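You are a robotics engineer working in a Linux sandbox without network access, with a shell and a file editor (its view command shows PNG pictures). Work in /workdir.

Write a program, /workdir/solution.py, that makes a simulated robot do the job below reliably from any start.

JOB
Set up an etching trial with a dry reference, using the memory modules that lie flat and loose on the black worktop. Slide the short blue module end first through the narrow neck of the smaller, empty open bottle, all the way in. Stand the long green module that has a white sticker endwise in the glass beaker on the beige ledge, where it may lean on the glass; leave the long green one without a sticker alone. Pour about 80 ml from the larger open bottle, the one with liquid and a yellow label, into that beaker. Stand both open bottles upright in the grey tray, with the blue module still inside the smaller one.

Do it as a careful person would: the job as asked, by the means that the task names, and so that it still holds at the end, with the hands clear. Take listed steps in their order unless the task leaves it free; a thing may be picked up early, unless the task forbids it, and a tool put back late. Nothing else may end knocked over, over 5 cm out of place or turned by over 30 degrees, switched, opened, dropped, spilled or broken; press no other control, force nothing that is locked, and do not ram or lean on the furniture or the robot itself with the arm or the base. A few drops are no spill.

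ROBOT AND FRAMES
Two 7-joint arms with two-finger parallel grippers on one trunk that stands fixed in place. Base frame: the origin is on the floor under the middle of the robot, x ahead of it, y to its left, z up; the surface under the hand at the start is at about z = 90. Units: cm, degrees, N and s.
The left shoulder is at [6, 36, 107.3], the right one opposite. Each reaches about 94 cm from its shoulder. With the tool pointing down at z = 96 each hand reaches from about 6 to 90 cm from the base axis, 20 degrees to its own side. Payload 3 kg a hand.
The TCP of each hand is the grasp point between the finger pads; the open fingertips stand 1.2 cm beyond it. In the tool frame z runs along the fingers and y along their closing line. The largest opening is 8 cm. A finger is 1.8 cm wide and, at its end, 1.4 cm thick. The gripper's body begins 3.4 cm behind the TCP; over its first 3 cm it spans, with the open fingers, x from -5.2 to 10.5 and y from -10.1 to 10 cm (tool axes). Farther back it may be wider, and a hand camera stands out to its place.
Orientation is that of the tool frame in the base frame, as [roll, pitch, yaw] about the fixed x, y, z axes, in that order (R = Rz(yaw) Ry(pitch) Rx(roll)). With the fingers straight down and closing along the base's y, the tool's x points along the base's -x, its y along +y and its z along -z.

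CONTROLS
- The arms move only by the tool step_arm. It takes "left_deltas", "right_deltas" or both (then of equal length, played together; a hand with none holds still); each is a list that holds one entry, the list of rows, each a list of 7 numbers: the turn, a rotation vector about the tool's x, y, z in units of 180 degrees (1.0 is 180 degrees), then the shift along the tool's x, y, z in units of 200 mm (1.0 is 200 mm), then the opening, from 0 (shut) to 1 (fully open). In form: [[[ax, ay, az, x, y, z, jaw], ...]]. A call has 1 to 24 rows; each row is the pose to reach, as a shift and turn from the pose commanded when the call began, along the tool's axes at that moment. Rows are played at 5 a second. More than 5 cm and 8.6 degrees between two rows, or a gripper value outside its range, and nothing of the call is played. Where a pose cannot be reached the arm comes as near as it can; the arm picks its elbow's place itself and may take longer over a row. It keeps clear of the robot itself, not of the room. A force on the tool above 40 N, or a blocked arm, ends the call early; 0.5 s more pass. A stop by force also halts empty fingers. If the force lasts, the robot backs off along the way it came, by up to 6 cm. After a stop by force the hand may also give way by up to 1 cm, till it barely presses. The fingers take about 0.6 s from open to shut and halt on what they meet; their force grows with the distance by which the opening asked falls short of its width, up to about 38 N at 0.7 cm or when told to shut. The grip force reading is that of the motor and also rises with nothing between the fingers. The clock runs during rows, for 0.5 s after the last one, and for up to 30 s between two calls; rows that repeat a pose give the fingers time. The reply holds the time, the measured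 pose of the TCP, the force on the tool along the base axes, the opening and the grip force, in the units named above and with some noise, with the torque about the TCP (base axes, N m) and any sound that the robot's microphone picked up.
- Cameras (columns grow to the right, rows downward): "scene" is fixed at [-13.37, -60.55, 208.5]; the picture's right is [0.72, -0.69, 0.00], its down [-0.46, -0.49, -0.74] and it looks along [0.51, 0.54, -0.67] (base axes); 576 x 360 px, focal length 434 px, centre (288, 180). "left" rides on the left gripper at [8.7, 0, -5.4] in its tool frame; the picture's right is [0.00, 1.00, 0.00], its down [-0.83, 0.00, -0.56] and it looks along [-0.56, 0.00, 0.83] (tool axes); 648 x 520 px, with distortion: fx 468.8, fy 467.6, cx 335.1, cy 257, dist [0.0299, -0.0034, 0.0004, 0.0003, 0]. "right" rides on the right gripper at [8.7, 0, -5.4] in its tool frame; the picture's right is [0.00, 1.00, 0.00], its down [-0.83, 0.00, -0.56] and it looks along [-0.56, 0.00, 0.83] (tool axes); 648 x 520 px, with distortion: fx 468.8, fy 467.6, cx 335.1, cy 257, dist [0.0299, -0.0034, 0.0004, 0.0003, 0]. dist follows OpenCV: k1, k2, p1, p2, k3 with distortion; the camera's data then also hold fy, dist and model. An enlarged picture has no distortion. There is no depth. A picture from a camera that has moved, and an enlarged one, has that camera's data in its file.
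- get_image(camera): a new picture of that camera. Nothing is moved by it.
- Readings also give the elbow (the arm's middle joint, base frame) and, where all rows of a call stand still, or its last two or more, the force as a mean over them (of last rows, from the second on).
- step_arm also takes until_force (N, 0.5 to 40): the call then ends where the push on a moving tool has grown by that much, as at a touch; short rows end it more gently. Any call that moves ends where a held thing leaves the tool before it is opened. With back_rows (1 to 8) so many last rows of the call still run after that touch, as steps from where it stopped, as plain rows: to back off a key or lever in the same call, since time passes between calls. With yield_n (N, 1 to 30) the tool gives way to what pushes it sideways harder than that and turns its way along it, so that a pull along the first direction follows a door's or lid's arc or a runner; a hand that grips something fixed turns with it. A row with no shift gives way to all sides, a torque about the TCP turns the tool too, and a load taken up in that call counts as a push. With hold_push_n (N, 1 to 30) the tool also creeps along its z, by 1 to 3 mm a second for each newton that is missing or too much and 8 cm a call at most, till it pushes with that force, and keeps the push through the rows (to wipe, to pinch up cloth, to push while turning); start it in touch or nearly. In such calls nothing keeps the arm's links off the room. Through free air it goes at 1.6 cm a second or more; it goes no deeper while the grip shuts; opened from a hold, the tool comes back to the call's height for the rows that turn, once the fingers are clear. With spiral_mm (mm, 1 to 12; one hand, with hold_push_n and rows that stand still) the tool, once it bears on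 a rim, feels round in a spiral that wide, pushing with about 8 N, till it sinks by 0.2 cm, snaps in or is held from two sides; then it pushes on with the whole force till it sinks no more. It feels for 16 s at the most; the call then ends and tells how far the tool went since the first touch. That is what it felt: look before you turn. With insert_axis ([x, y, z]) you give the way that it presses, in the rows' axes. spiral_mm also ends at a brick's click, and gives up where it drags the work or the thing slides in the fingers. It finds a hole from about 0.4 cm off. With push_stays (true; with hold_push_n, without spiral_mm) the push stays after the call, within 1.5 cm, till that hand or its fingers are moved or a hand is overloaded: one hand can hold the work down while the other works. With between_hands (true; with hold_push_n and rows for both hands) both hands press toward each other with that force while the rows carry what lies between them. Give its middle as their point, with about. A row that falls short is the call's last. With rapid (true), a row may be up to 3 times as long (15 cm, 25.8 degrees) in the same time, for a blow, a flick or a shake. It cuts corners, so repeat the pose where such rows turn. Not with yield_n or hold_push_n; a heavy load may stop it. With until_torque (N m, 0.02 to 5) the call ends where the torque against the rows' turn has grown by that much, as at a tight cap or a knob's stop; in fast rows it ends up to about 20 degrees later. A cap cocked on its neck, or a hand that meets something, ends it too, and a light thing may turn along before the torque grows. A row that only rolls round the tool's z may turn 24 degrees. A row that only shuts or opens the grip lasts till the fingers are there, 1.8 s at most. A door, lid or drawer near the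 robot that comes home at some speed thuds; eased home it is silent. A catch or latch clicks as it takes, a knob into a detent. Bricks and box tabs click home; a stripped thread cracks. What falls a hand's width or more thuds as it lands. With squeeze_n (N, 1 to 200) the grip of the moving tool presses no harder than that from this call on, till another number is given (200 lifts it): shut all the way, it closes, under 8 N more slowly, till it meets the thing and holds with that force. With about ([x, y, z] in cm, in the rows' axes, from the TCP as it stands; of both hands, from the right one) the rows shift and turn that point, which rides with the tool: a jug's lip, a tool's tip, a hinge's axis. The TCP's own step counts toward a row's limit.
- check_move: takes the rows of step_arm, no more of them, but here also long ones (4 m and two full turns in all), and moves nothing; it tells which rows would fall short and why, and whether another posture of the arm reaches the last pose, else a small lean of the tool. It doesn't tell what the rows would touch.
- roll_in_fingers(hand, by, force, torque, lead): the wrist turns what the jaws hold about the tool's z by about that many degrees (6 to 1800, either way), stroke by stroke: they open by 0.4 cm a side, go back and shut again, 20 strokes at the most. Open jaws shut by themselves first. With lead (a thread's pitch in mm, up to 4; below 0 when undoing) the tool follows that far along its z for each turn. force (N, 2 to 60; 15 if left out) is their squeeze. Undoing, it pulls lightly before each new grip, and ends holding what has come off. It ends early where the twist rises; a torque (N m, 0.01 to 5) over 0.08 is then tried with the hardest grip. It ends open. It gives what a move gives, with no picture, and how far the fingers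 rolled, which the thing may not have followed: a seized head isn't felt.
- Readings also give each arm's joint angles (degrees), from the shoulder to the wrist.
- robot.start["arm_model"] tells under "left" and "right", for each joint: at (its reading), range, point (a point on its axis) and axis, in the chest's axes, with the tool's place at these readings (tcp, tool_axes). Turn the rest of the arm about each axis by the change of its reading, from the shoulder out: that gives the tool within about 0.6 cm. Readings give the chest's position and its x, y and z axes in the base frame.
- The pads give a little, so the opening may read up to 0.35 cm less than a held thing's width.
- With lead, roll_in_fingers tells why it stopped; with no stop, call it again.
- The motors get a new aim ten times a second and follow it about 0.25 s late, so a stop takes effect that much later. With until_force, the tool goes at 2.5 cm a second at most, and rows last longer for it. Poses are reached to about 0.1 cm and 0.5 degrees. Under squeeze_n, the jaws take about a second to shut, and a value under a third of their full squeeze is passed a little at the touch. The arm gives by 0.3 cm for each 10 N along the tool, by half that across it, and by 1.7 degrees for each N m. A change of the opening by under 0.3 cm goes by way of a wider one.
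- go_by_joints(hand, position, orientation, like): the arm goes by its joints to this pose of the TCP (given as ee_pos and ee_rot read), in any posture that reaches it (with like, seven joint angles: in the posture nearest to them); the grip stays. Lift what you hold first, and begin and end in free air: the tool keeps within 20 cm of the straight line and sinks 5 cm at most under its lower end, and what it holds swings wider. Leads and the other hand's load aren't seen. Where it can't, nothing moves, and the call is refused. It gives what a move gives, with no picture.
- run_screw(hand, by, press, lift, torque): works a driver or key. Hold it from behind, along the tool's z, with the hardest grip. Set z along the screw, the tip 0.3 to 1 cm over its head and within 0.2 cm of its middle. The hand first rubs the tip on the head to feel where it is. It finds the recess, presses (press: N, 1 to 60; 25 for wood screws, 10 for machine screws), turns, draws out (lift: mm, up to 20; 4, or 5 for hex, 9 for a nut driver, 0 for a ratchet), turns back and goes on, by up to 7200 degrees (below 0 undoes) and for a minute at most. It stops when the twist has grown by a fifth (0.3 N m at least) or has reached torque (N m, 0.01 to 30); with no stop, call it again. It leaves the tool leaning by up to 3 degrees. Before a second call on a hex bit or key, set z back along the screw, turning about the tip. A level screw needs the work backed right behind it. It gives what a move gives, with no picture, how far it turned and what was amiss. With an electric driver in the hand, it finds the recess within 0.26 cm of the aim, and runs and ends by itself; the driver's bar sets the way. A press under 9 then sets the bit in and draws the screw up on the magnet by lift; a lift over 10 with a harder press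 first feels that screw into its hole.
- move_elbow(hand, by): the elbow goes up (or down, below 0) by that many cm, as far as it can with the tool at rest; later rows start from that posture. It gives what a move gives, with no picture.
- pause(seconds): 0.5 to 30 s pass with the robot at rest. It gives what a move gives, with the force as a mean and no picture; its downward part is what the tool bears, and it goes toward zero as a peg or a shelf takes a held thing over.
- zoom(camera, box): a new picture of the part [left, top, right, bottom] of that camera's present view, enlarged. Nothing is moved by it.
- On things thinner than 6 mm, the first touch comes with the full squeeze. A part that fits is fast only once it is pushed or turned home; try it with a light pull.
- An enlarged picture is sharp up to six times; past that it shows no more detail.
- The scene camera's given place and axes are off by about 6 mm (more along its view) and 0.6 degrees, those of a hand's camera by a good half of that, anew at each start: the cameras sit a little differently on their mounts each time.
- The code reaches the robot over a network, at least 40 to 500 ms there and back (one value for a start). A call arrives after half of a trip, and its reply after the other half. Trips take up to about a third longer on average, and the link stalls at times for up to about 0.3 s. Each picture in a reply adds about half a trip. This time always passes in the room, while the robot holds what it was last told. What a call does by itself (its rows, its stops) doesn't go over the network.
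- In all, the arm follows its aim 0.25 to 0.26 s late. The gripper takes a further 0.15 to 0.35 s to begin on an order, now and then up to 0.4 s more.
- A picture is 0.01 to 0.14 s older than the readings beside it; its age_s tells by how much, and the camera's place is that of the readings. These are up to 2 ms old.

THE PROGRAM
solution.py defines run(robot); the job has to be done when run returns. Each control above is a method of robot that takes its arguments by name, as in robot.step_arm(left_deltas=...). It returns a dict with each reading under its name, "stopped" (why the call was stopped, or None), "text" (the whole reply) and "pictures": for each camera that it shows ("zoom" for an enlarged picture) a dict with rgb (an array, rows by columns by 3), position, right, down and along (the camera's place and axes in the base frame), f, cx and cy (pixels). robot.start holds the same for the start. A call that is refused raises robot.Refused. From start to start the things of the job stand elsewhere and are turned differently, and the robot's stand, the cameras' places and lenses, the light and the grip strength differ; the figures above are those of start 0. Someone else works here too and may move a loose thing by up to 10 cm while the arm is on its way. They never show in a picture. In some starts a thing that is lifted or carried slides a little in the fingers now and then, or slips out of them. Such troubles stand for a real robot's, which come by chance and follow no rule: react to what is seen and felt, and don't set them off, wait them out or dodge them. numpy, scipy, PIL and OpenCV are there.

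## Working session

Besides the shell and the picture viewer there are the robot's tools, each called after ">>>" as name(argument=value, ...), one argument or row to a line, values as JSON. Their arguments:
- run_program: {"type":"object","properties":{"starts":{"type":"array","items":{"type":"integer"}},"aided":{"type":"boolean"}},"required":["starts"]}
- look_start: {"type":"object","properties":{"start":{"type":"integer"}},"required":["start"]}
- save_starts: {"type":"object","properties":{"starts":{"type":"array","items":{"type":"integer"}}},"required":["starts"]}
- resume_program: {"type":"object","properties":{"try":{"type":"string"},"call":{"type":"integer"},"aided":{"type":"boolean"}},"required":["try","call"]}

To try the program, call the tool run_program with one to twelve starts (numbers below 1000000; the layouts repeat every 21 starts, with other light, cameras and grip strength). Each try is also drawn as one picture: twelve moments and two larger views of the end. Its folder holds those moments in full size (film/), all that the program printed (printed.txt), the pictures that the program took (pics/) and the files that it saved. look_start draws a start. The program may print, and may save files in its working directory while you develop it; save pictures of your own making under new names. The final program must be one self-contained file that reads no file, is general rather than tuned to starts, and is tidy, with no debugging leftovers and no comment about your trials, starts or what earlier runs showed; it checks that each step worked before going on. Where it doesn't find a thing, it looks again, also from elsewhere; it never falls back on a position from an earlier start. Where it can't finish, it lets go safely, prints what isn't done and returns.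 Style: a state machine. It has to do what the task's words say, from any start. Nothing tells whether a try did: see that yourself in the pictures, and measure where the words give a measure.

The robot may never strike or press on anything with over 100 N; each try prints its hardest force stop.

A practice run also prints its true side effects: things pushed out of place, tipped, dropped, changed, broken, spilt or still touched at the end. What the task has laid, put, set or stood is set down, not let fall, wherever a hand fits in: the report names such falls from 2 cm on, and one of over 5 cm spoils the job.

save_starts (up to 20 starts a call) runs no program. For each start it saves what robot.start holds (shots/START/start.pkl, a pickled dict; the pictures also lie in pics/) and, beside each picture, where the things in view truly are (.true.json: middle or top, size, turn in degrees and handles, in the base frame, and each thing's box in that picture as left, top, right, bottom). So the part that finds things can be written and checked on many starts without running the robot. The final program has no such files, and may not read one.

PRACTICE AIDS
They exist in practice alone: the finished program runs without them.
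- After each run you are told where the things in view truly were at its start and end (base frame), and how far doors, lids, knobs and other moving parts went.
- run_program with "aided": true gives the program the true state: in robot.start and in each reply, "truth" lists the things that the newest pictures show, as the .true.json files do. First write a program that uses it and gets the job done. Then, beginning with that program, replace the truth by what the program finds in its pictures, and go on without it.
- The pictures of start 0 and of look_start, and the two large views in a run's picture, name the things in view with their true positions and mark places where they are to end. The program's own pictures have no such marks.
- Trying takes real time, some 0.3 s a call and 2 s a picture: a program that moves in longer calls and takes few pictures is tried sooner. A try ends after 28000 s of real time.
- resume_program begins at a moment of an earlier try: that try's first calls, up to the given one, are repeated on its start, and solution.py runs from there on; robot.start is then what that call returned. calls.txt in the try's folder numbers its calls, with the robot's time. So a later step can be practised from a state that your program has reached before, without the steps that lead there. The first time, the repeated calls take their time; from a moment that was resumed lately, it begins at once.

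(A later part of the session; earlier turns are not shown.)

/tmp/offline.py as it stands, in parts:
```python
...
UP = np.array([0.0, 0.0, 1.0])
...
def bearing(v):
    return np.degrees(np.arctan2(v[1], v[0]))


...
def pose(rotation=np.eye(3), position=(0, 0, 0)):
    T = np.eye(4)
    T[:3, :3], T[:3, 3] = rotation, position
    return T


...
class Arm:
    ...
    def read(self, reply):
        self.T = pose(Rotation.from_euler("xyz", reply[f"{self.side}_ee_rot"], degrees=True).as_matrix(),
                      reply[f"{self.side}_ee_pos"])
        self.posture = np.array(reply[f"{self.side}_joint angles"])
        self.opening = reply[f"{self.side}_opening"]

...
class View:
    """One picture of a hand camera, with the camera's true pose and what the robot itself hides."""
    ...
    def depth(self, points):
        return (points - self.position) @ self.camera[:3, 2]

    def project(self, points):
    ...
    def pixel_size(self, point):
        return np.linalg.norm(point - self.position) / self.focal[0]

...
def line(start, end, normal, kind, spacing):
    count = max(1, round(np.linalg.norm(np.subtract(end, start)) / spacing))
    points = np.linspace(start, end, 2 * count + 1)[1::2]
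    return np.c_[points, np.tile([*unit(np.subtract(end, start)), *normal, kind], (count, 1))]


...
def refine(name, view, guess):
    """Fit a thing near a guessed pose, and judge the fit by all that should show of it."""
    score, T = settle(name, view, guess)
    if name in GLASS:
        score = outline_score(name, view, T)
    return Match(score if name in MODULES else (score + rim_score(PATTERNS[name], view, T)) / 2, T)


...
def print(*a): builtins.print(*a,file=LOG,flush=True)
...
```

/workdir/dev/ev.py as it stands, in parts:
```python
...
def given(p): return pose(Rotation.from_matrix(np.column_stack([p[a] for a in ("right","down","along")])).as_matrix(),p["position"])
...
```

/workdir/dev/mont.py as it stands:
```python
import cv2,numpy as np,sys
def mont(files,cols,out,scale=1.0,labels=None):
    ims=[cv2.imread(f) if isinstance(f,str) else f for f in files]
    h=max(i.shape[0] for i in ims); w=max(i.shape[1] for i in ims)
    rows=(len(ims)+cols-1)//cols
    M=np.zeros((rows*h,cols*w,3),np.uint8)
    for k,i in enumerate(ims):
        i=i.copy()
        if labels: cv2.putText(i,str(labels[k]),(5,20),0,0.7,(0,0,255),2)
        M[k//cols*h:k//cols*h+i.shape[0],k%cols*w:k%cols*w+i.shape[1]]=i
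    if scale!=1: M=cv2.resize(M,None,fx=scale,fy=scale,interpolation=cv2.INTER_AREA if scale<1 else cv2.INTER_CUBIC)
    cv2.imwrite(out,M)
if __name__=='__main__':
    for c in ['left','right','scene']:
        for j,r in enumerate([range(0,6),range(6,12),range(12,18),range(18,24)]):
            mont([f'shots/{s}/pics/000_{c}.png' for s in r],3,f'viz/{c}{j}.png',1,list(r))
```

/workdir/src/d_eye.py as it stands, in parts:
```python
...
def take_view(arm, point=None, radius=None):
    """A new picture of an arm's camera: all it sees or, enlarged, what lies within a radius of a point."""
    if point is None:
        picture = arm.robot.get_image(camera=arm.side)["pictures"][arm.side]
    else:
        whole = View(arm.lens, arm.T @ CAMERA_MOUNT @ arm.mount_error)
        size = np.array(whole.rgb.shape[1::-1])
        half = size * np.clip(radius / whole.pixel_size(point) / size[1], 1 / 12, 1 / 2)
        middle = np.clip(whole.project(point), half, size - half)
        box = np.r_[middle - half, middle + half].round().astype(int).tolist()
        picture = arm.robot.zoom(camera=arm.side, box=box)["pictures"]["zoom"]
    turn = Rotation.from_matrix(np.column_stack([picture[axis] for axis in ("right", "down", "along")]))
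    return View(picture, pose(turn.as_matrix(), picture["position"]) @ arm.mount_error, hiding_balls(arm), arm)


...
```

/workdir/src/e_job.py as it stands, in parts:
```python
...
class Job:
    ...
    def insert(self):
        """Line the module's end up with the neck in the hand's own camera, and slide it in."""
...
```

```bash
cd /workdir; cp -r src old/src_034; cat dev/lev2.py; ls runs/034_start443/film; python - <<'E'
import sys,glob,cv2
sys.path.insert(0,'dev')
from mont import mont
S=[445,448,449,454,455,456,457,459,460,461,443,447]
ims=[]
for s in S:
    f=sorted(glob.glob(f'runs/034_start{s}/pics/*.png')); print(s,[x.split('/')[-1] for x in f[-5:]])
    ims.append([x for x in f if 'left' in x][-1])
mont(ims,4,'viz/end034.png',0.75,S)
E
```

```text
import sys; sys.path.insert(0,'dev')
from ev import *
def unwrap(p,r=3.35,s=60):
    v=view(p); T=refine('beaker',v,p['things']['beaker']).pose; bk=T[:3,3]
    a0=bearing(v.position-bk)
    A,Z=np.meshgrid(np.radians(a0+np.linspace(-180,180,900)),np.arange(10,-.3,-1/s))
    uv=v.project(bk+np.stack([r*np.cos(A),r*np.sin(A),Z],-1)).astype(np.float32)
    im=cv2.remap(v.rgb[...,::-1].copy(),uv,None,cv2.INTER_CUBIC)
    for z in np.arange(0,10,.5):
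        y=int(round((10-z)*s))
        for x in (0,225,450,675): cv2.line(im,(x,y),(x+10,y),(0,0,255),1)
        cv2.putText(im,str(z),(12,y+3),0,.4,(255,0,0),1)
    return im
if __name__=='__main__':
    mont([unwrap(num(*[f(x) for f,x in zip((str,int),a.split(':'))])) for a in sys.argv[1:]],2,'viz/g.png',1,sys.argv[1:])
00_0s.png
01_25s.png
02_53s.png
03_87s.png
04_112s.png
05_144s.png
06_186s.png
07_233s.png
08_340s.png
09_527s.png
10_662s.png
11_774s.png
445 ['266_zoom.png', '269_zoom.png', '275_left.png', '280_left.png', '281_right.png']
448 ['246_zoom.png', '248_zoom.png', '255_left.png', '261_left.png', '262_right.png']
449 ['240_zoom.png', '242_zoom.png', '249_right.png', '253_right.png', '254_left.png']
454 ['255_zoom.png', '257_zoom.png', '263_left.png', '272_left.png', '273_right.png']
455 ['262_zoom.png', '264_zoom.png', '271_right.png', '276_right.png', '277_left.png']
456 ['230_zoom.png', '232_zoom.png', '238_left.png', '245_left.png', '246_right.png']
457 ['215_zoom.png', '217_zoom.png', '224_right.png', '229_left.png', '230_right.png']
459 ['299_zoom.png', '306_left.png', '313_left.png', '314_right.png', '315_zoom.png']
460 ['246_zoom.png', '248_zoom.png', '254_left.png', '262_left.png', '263_right.png']
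461 ['259_left.png', '264_right.png', '270_left.png', '272_left.png', '280_right.png']
443 ['296_zoom.png', '298_zoom.png', '304_left.png', '310_left.png', '312_right.png']
447 ['207_zoom.png', '209_zoom.png', '215_right.png', '220_right.png', '221_left.png']
```

View /workdir/viz/end034.png

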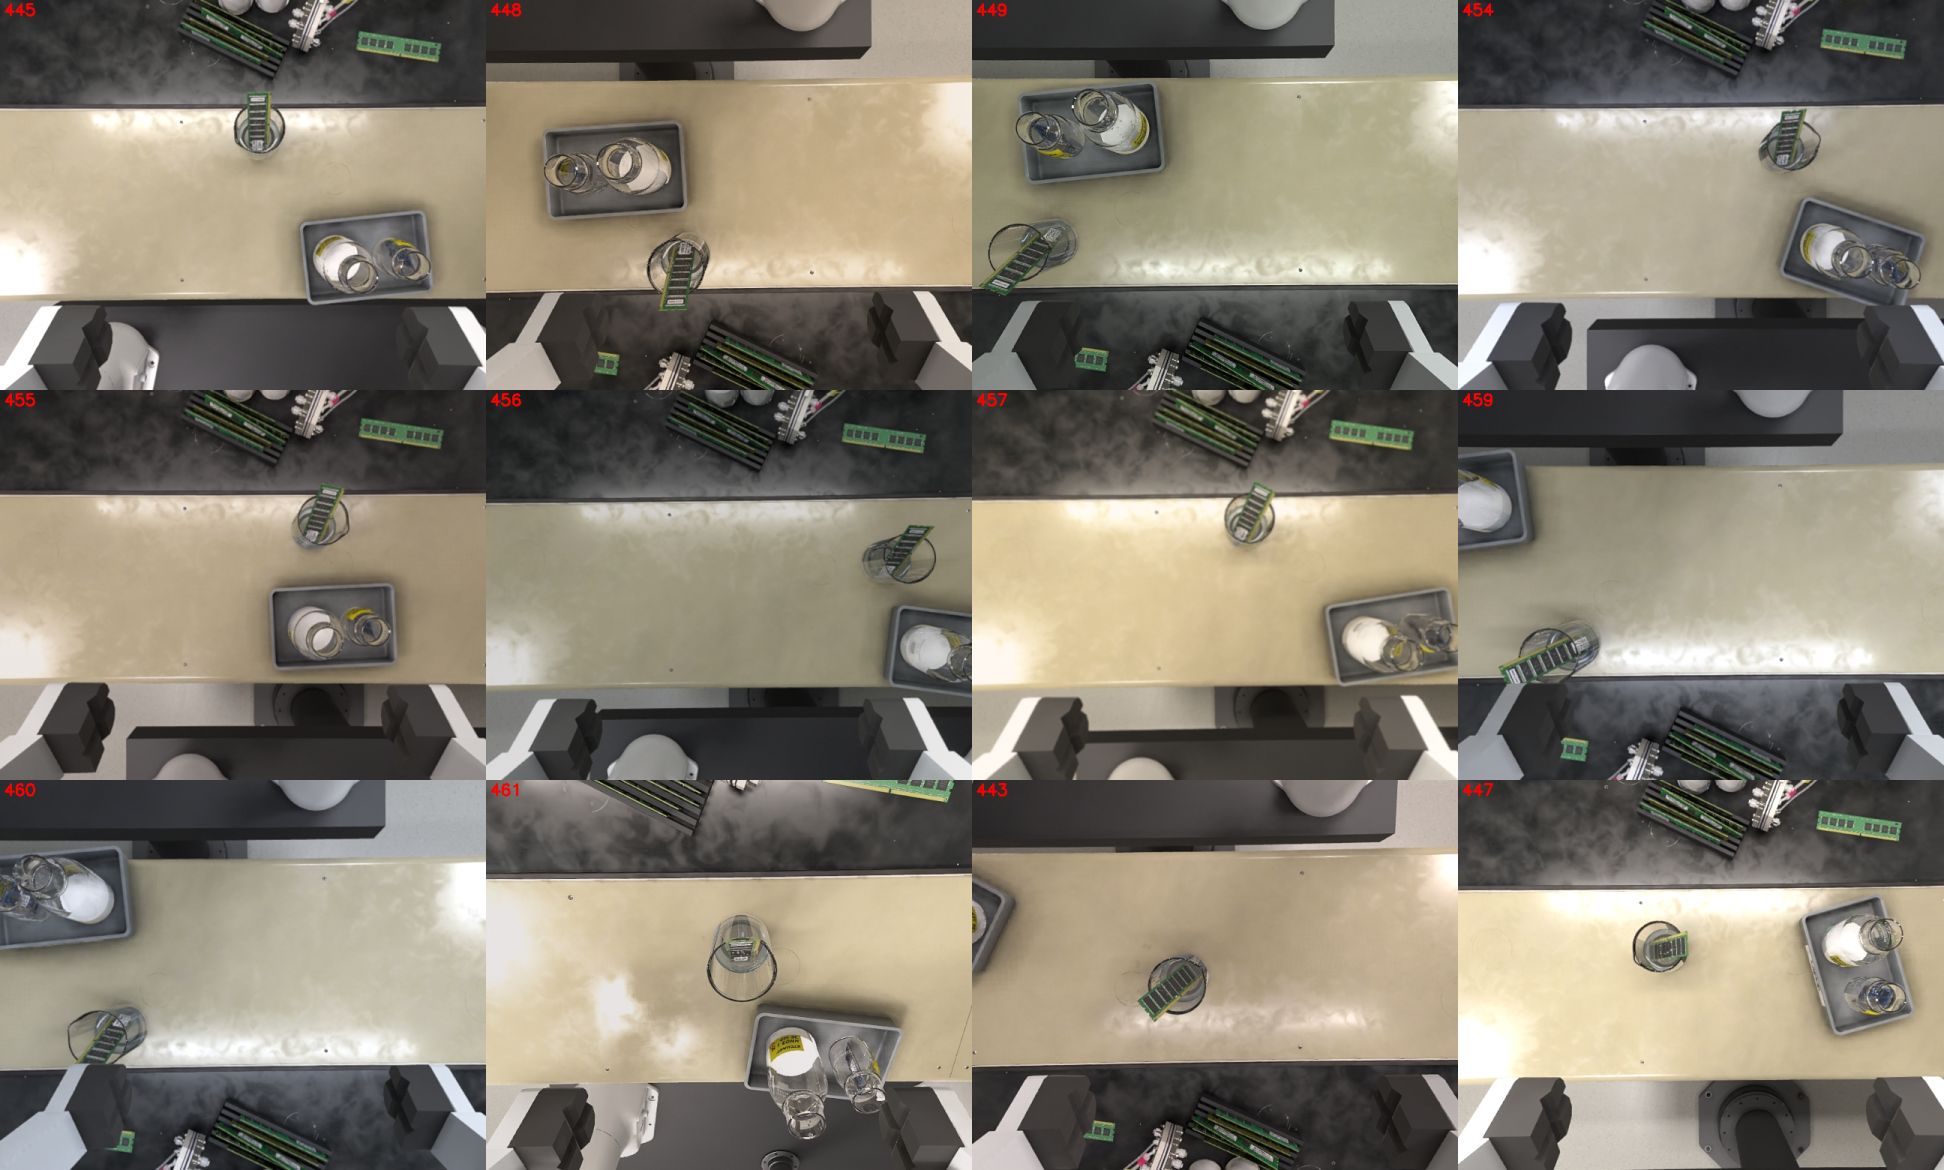

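```bash
cd /workdir; cat > dev/fin.py <<'E'
import sys; sys.path.insert(0,'/workdir/dev')
from ev import *
def load(f):
    p=json.load(open(f[:-4]+'.json')); p['rgb']=cv2.imread(f)[...,::-1].copy(); p['file']=f; return p
def views(run,first=0):
    for f in sorted(glob.glob(f'/workdir/runs/{run}/pics/*.png')):
        if int(os.path.basename(f)[:3])>=first and 'scene' not in f:
            p=load(f); v=View(p,given(p)); v.file=f; yield v
def crop(v,c,r,size=420):
    uv=v.project(np.array(c,float)); k=size/(2*r/v.pixel_size(np.array(c,float)))
    M=np.array([[k,0,size/2-k*uv[0]],[0,k,size/2-k*uv[1]]]); return cv2.warpAffine(v.rgb[...,::-1],M,(size,size),flags=cv2.INTER_CUBIC)
def within(v,c,m=60):
    uv=v.project(np.array(c,float)); return v.depth(np.array(c,float))>5 and m<uv[0]<648-m and m<uv[1]<520-m
E
python - <<'E'
import sys; sys.path.insert(0,'/workdir/dev')
from fin import *
S={445:(29.6,-10),448:(40.9,6.1),449:(36,9.3),454:(34.8,1.8),455:(42.1,10.3),456:(33.5,-15.9),457:(40.7,-8.1),459:(33.6,-12),460:(33.7,-4.1),461:(29.5,-1.7),443:(29.4,-22.8),447:(60.8,-4.7)}
ims=[]
for s,c in S.items():
    V=[v for v in list(views(f'034_start{s}',200))[-3:] if within(v,(*c,95),70)]
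    ims.append(crop(V[-1],(*c,96),13))
mont(ims,4,'viz/tray034.png',1,list(S))
E
```

```text
(no output)
```

View /workdir/viz/tray034.png

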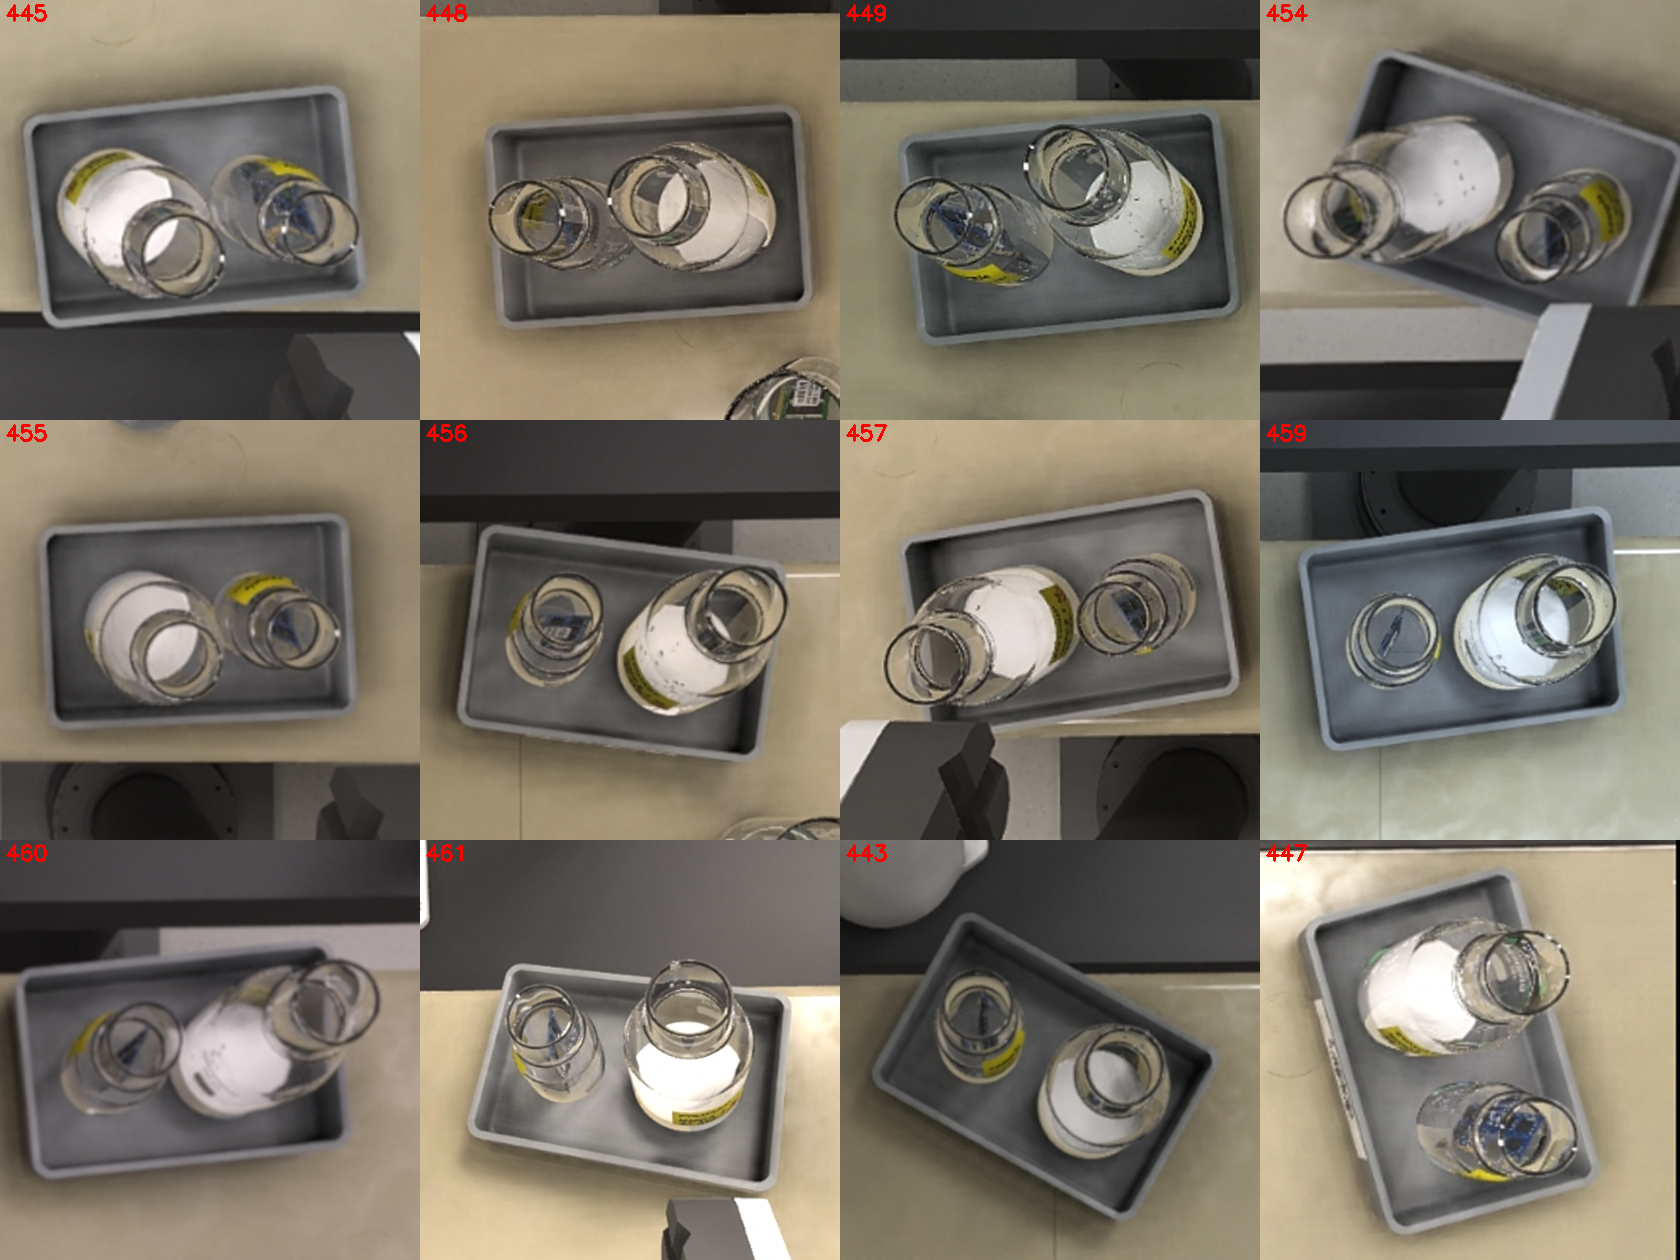

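```bash
cd /workdir; cat > dev/lev3.py <<'E'
import sys; sys.path.insert(0,'/workdir/dev')
from fin import *
def after_pour(run):
    L=open(f'/workdir/runs/{run}/calls.txt').read().split('\n'); k=max(i for i,l in enumerate(L) if 'pause' in l)
    n=sum(l.endswith(('get_image','zoom')) for l in L[k:]); return list(views(run))[-n:]
def best_views(run,b):
    out=[]
    for v in after_pour(run):
        c=np.array([*b,92.5]); d=v.position-c
        if within(v,c,30) and within(v,c+UP*7,20):
            m=refine('beaker',v,pose(position=(*b,90)))
            if m.score>.5: out.append((np.hypot(*d[:2])/np.linalg.norm(d)/v.pixel_size(c),v,m.pose))
    return sorted(out,key=lambda o:-o[0])
def unwrap(v,T,r=3.35,s=60):
    bk=T[:3,3]; a0=bearing(v.position-bk)
    A,Z=np.meshgrid(np.radians(a0+np.linspace(-100,100,420)),np.arange(5,-.5,-1/s))
    im=cv2.remap(v.rgb[...,::-1].copy(),v.project(bk+np.stack([r*np.cos(A),r*np.sin(A),Z],-1)).astype(np.float32),None,cv2.INTER_CUBIC)
    for z in np.arange(0,5,.5):
        y=int(round((5-z)*s))
        for x in (0,140,280,410): cv2.line(im,(x,y),(x+10,y),(0,0,255),1)
        cv2.putText(im,str(z),(12,y+3),0,.4,(255,0,0),1)
    return im
if __name__=='__main__':
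    S=eval(sys.argv[2]); ims=[]
    for s,b in S.items():
        q,v,T=best_views(f'{sys.argv[1]}_start{s}',b)[0]; print(s,os.path.basename(v.file),'px per cm of height %.1f'%q)
        ims.append(np.vstack([crop(v,T[:3,3]+UP*3,7)[60:360],unwrap(v,T)]))
    mont(ims,4,'/workdir/viz/lev.png',1,list(S))
E
OMP_NUM_THREADS=1 python dev/lev3.py 034 "{445:(48.5,6.5),448:(53.5,15.5),449:(51.7,2.7),454:(51,12.1),455:(57.7,13.1),456:(48,-6),457:(58.4,14.4),459:(53.6,3.9),460:(52.4,4.1),461:(45.8,8.9),443:(40.2,11.9),447:(63.4,24.9)}"
```

```text
445 203_left.png px per cm of height 1.3
448 243_zoom.png px per cm of height 10.6
449 218_left.png px per cm of height 3.9
454 214_left.png px per cm of height 10.8
455 262_zoom.png px per cm of height 7.3
456 202_right.png px per cm of height 3.3
457 190_left.png px per cm of height 1.5
459 315_zoom.png px per cm of height 18.5
460 222_left.png px per cm of height 3.4
461 220_zoom.png px per cm of height 10.8
443 224_zoom.png px per cm of height 4.1
447 184_left.png px per cm of height 1.2
```

View /workdir/viz/lev.png

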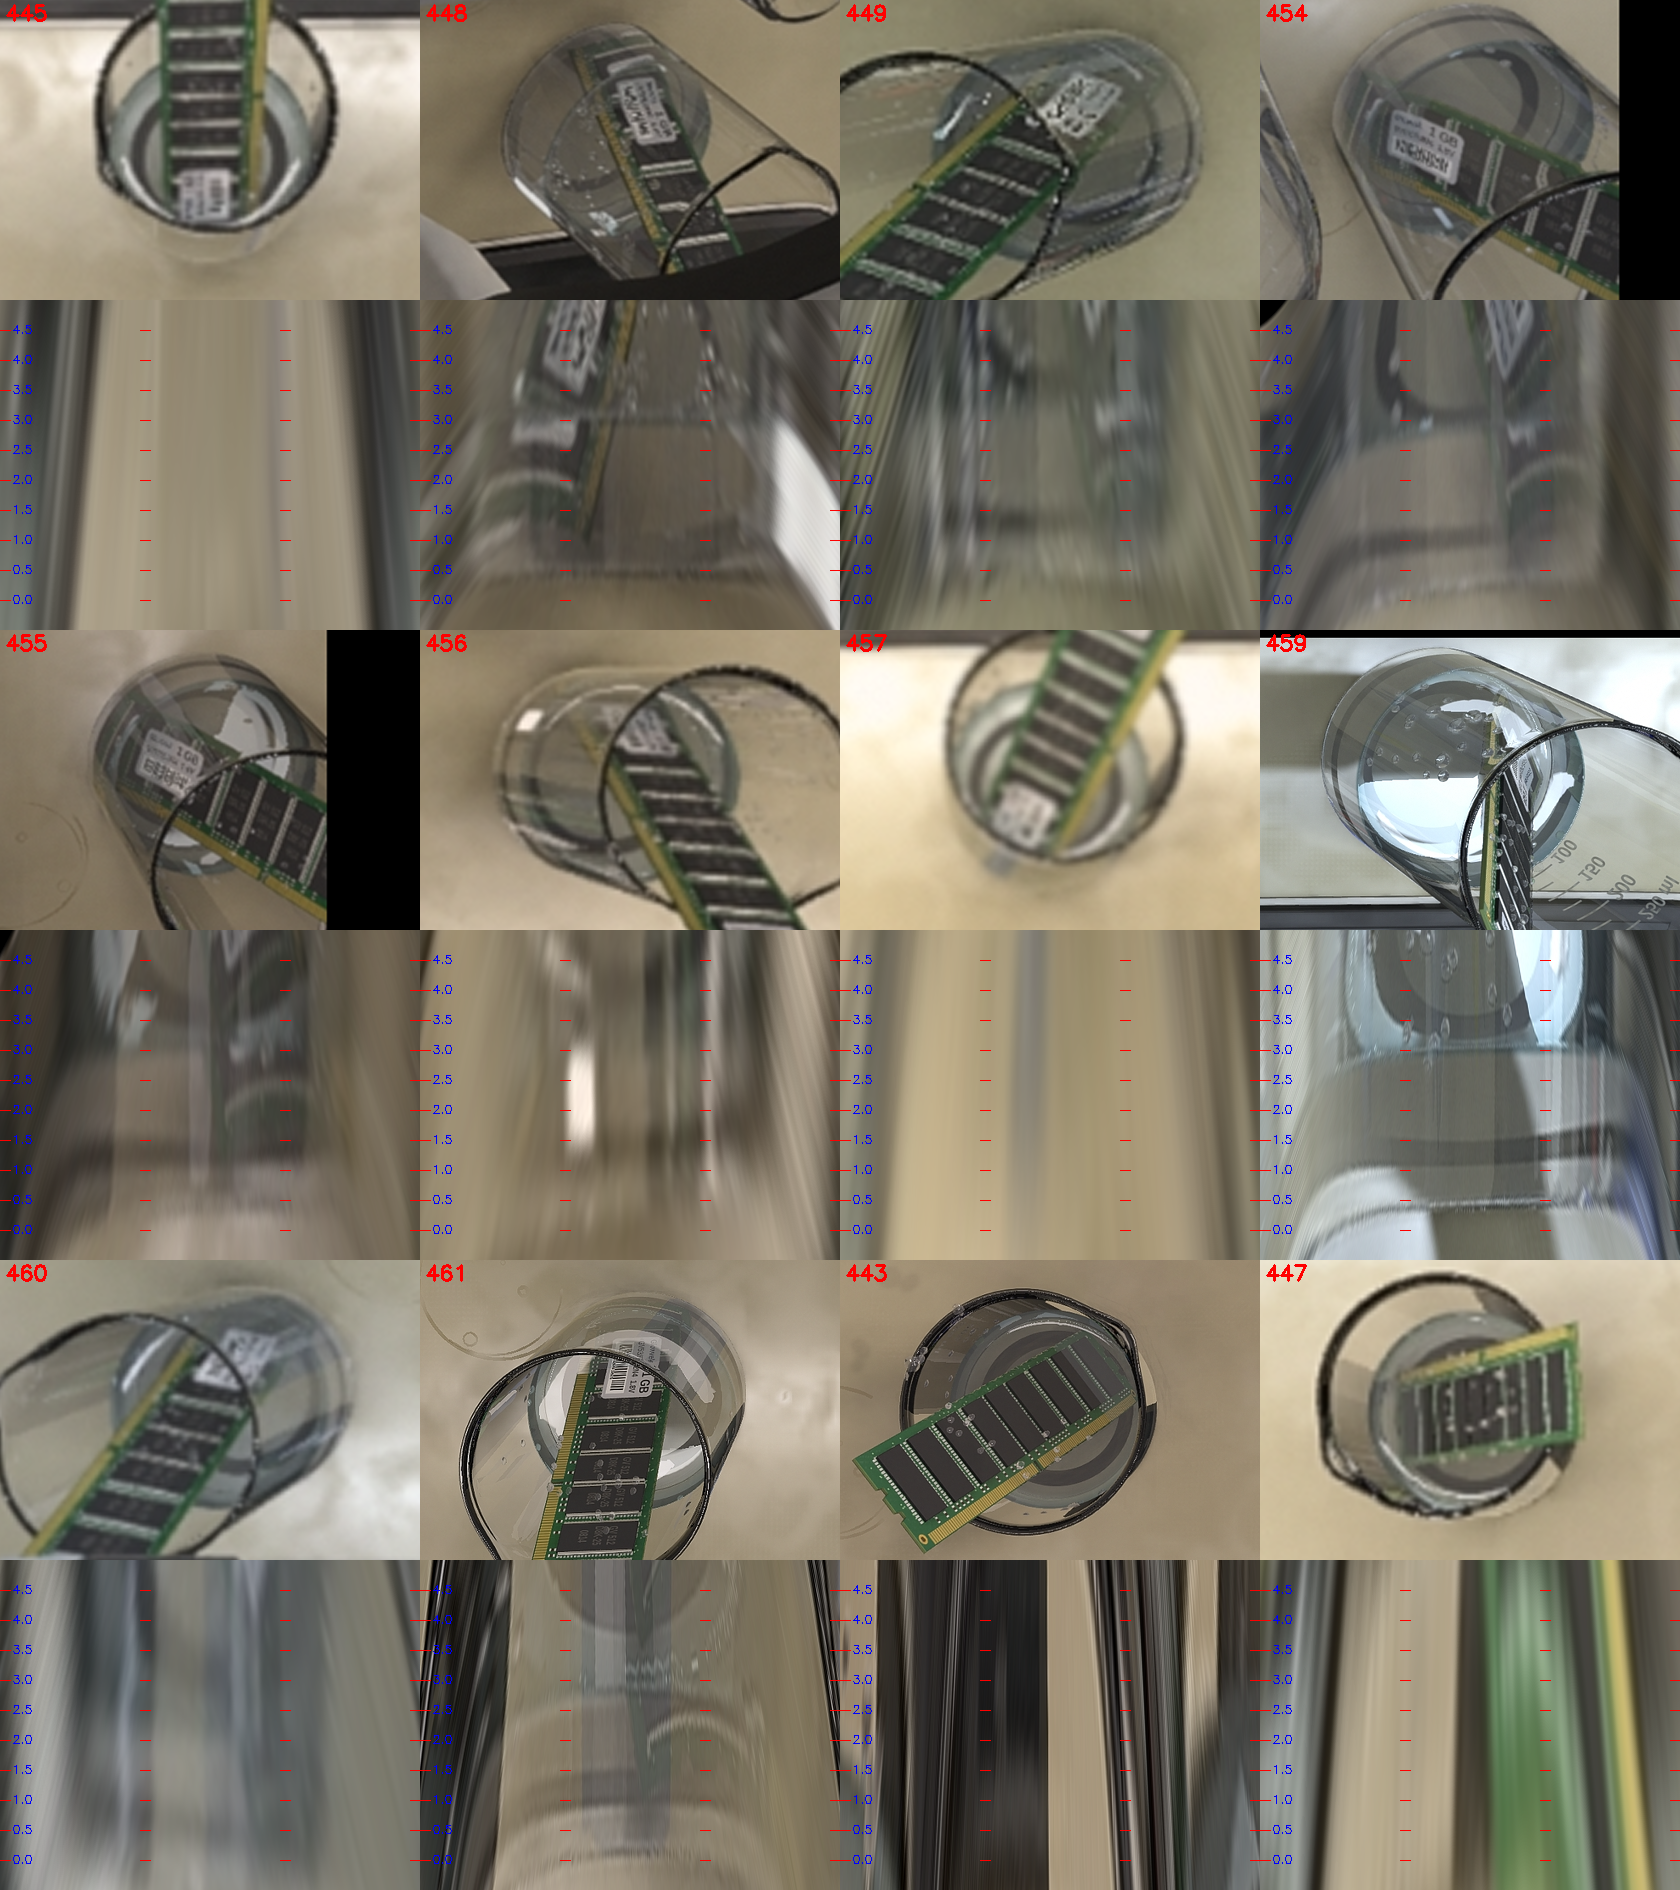

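```bash
cd /workdir; OMP_NUM_THREADS=1 python - <<'E'
import sys; sys.path.insert(0,'/workdir/dev')
from lev3 import *
q,v,T=best_views('034_start459',(53.6,3.9))[0]
bk=T[:3,3]; a0=bearing(v.position-bk); s=70; r=3.35
A,Z=np.meshgrid(np.radians(a0+180+np.linspace(-100,100,800)),np.arange(10,0,-1/s))
im=cv2.remap(v.rgb[...,::-1].copy(),v.project(bk+np.stack([r*np.cos(A),r*np.sin(A),Z],-1)).astype(np.float32),None,cv2.INTER_CUBIC)
for z in np.arange(0,10,.5):
    y=int(round((10-z)*s))
    for x in (0,200,400,600): cv2.line(im,(x,y),(x+8,y),(0,0,255),1)
    cv2.putText(im,str(z),(12,y+3),0,.4,(255,0,0),1)
mont([cv2.resize(v.rgb[...,::-1],None,fx=1.3,fy=1.3,interpolation=cv2.INTER_CUBIC),im],2,'viz/lev459.png')
E
grep -n "" runs/034_start455/calls.txt | sed -n 178,215p | cut -c1-150
```

```text
178:178 506.5 s go_by_joints
179:179 520.9 s go_by_joints
180:180 522.8 s go_by_joints
181:181 524.1 s step_arm
182:182 524.2 s get_image
183:183 526.0 s step_arm
184:184 526.2 s get_image
185:185 529.0 s step_arm
186:186 530.8 s step_arm
187:187 532.7 s step_arm
188:188 532.9 s get_image
189:189 536.6 s go_by_joints
190:190 536.8 s zoom
191:191 540.2 s step_arm
192:192 542.1 s step_arm
193:193 543.6 s step_arm
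194:194 546.0 s go_by_joints
195:195 548.3 s go_by_joints
196:196 550.1 s go_by_joints
197:197 550.3 s get_image
198:198 550.6 s get_image
199:199 552.3 s zoom
200:200 554.4 s go_by_joints
201:201 557.1 s go_by_joints
202:202 559.5 s go_by_joints
203:203 575.5 s go_by_joints
204:204 577.1 s go_by_joints
205:205 578.6 s go_by_joints
206:206 579.9 s step_arm
207:207 580.3 s get_image
208:208 582.2 s step_arm
209:209 582.3 s get_image
210:210 585.1 s step_arm
211:211 587.1 s step_arm
212:212 589.0 s step_arm
213:213 589.2 s get_image
214:214 593.5 s go_by_joints
215:215 593.7 s zoom
```

View /workdir/viz/lev459.png

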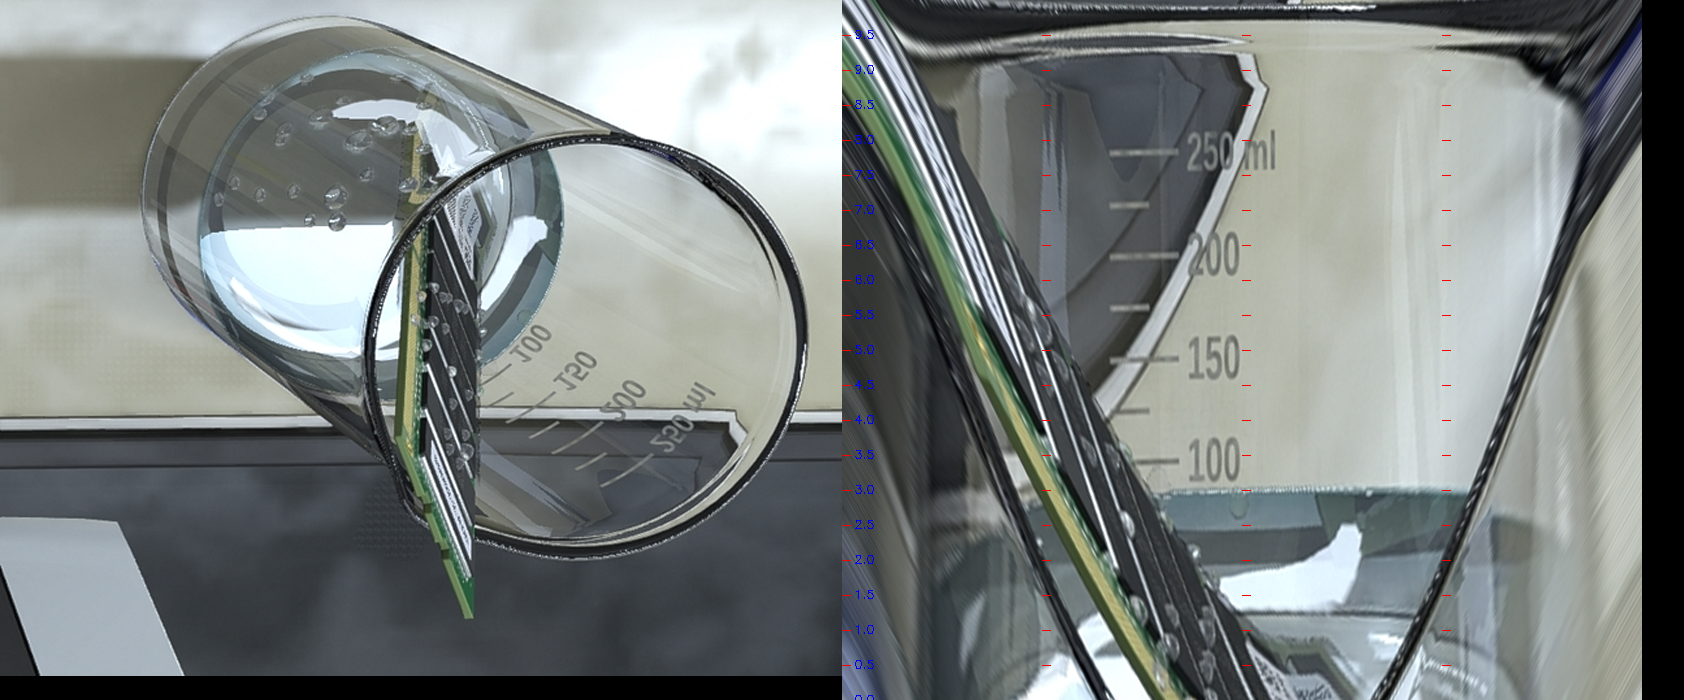

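```bash
cd /workdir; cat > dev/lev4.py <<'E'
import sys; sys.path.insert(0,'/workdir/dev')
from lev3 import *
def best(vs,b,z0):
    out=[]
    for v in vs:
        c=np.array([*b,94.]); d=v.position-c
        if within(v,c,40) and within(v,c+UP*9.7,15):
            q=np.hypot(*d[:2])/np.linalg.norm(d)/v.pixel_size(c)
            if q>4:
                m=refine('etchant',v,pose(position=(*b,z0)))
                if m.score>.5: out.append((q,v,m.pose))
    return sorted(out,key=lambda o:-o[0])
def unw(v,T,r=3.3,s=50):
    bk=T[:3,3]; a0=bearing(v.position-bk)
    A,Z=np.meshgrid(np.radians(a0+np.r_[np.linspace(-45,45,140),np.linspace(135,225,140)]),np.arange(7.5,-.5,-1/s))
    im=cv2.remap(v.rgb[...,::-1].copy(),v.project(bk+np.stack([r*np.cos(A),r*np.sin(A),Z],-1)).astype(np.float32),None,cv2.INTER_CUBIC)
    for z in np.arange(0,7.5,.5):
        y=int(round((7.5-z)*s))
        for x in (0,65,205): cv2.line(im,(x,y),(x+10,y),(0,0,255),1)
        cv2.putText(im,str(z),(12,y+3),0,.4,(255,0,0),1)
    return im
if __name__=='__main__':
    S={'034_start445':((27.7,16.7),(29.2,-5.8)),'034_start448':((42.7,24.6),(40.7,9.9)),'034_start449':((37.7,37.9),(35.2,13.3)),'034_start454':((48.8,24.3),(35.9,5.5)),'034_start455':((36,30.1),(41.5,13.5)),'034_start456':((52.7,19.5),(34.1,-12)),'034_start457':((45.9,14.6),(40,-4.6)),'034_start459':((37,26.2),(33.6,-8.6)),'034_start460':((46.1,19.8),(33.4,-.6)),'034_start443':((27.1,19.3),(31.5,-19.6)),'034_start447':((51.5,22.7),(64.2,-3.6))}
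    ims=[];lab=[]
    for run,(a,b) in S.items():
        V=list(views(run)); n=len(after_pour(run))
        for vs,p,z in ((V[:-n],a,90),(V[-n:],b,90.4)):
            B=best(vs,p,z)
            if B: q,v,T=B[0]; ims.append(unw(v,T)); d=v.position-T[:3,3]-UP*4; print(run,os.path.basename(v.file),'%.1f elev %.0f'%(q,np.degrees(np.arctan2(d[2],np.hypot(*d[:2])))))
            else: ims.append(np.zeros((400,280,3),np.uint8))
            lab.append(run[-3:])
    mont(ims,6,'/workdir/viz/lev.png',1,lab)
E
OMP_NUM_THREADS=1 python dev/lev4.py
```

```text
034_start445 014_zoom.png 11.7 elev 74
034_start445 230_zoom.png 13.6 elev 33
034_start448 243_zoom.png 10.9 elev 47
034_start449 014_zoom.png 11.0 elev 76
034_start449 237_zoom.png 10.8 elev 52
034_start454 222_left.png 9.9 elev 64
034_start455 015_zoom.png 11.9 elev 75
034_start455 271_right.png 12.3 elev 51
034_start456 015_zoom.png 6.7 elev 81
034_start456 227_zoom.png 7.2 elev 65
034_start457 215_zoom.png 7.0 elev 65
034_start459 013_zoom.png 7.1 elev 80
034_start459 294_zoom.png 13.3 elev 32
034_start460 246_zoom.png 13.5 elev 33
034_start443 012_zoom.png 10.8 elev 75
034_start443 290_zoom.png 10.9 elev 47
034_start447 014_zoom.png 7.5 elev 80
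034_start447 203_zoom.png 7.2 elev 63
```

View /workdir/viz/lev.png

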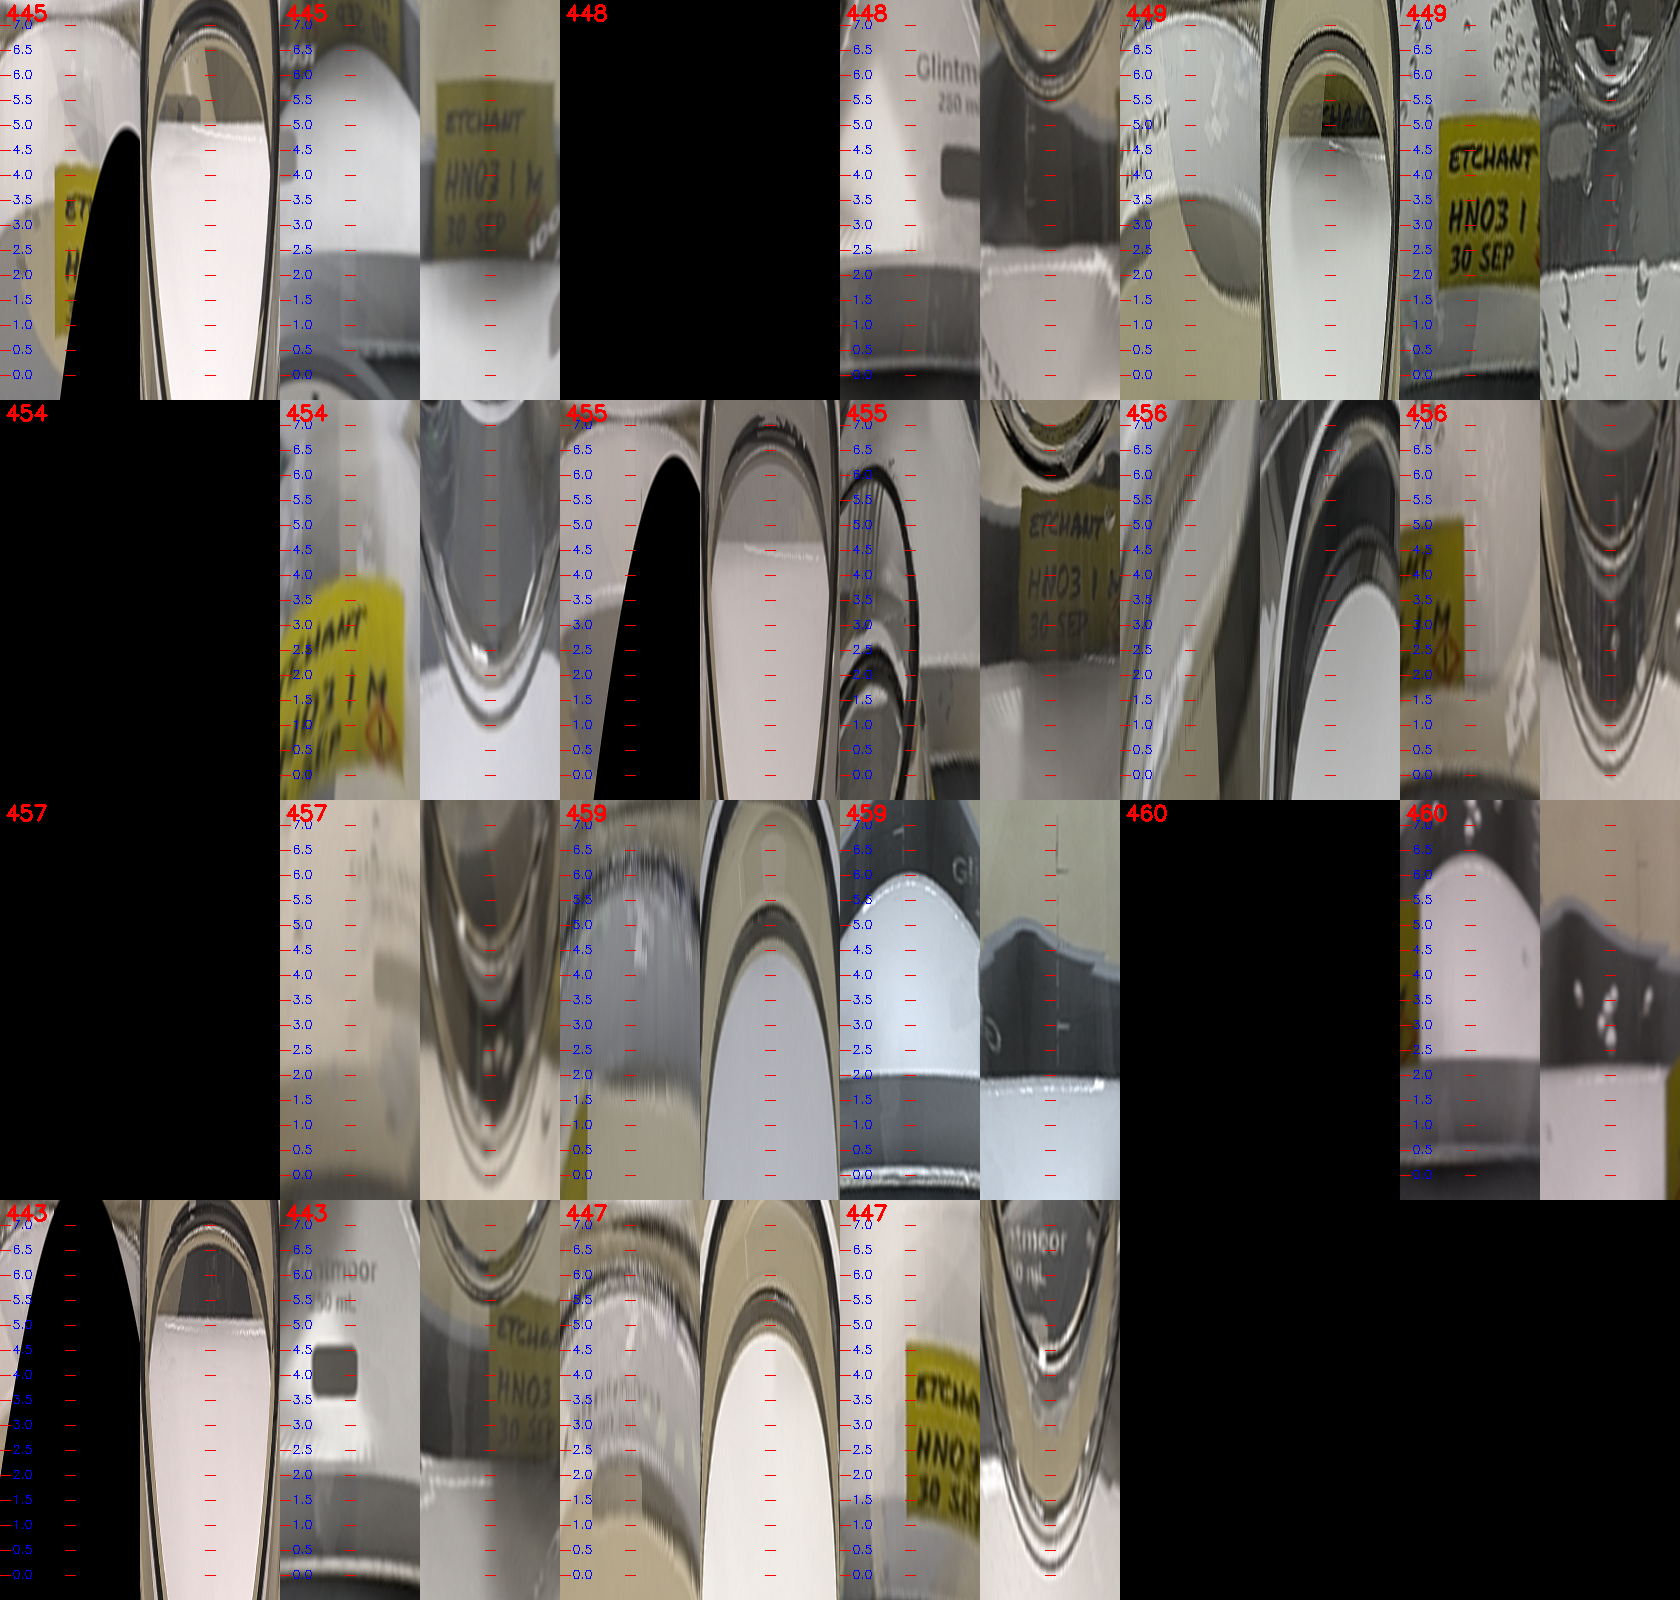

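```bash
cd /workdir; cat > dev/lev5.py <<'E'
import sys; sys.path.insert(0,'/workdir/dev')
from lev4 import *
def start_place(n):
    for c in ('scene','left','right'):
        t=json.load(open(f'/workdir/shots/{n%21}/pics/000_{c}.true.json')); t=t['things'] if isinstance(t,dict) else t
        for x in t:
            if x.get('name',x.get('what'))=='etchant bottle': return np.array(x['centre'][:2])
C=[]
for d in sorted(glob.glob('/workdir/runs/03[24]_*')):
    run=os.path.basename(d); b=start_place(int(run[9:]))
    if b is None: continue
    L=open(d+'/calls.txt').read().split('\n'); k=min(i for i,l in enumerate(L) if 'pause' in l); n=sum(l.endswith(('get_image','zoom')) for l in L[:k])
    for v in list(views(run))[:n]:
        c=np.array([*b,94.]); e=v.position-c; el=np.degrees(np.arctan2(e[2],np.hypot(*e[:2])))
        if within(v,c,2.5/v.pixel_size(c)) and el<60: C.append((np.cos(np.radians(el))**2/v.pixel_size(c),el,run,v,b))
C.sort(key=lambda c:-c[0]); print(len(C))
ims=[];lab=[]
for q,el,run,v,b in C[:8]:
    print(run,os.path.basename(v.file),'%.1f %.0f'%(q,el)); ims.append(np.hstack([crop(v,(*b,95),8,400),unw(v,pose(position=(*b,90)))])); lab.append(run[-3:])
mont(ims,2,'/workdir/viz/lev.png',1,lab)
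E
head -c 600 shots/0/pics/000_left.true.json; OMP_NUM_THREADS=1 python dev/lev5.py
```

```text
{"time_s": 0.0, "things": [{"name": "laptop memory module", "centre": [68.6, -5.7, 90.5], "size": [6.8, 3.0, 0.3], "yaw": 72.0, "tilt": 2, "foot_top_z": [90.2, 90.7], "box": [112, 210, 185, 254]}, {"name": "sample bottle", "top": [60.2, -25.4, 90.4], "size": [3.8, 3.8], "yaw": -2.0}, {"name": "column stand", "centre": [98.9, 21.9, 118.0], "size": [33.7, 22.0, 56.0], "yaw": -90.0, "tilt": 0, "foot_top_z": [90.0, 146.0], "box": [270, 363, 535, 526]}, {"name": "memory module", "centre": [70.1, -4.0, 90.2], "size": [13.3, 3.2, 0.3], "yaw": -99.0, "tilt": 2, "foot_top_z": [90.0, 90.5], "box": [100,29
032_start421 112_right.png 16.0 25
032_start422 114_right.png 15.2 20
034_start443 112_right.png 14.6 22
032_start426 096_zoom.png 12.2 44
032_start426 099_zoom.png 12.1 44
032_start426 103_zoom.png 12.1 44
034_start445 064_right.png 9.1 8
032_start424 059_right.png 9.0 8
```

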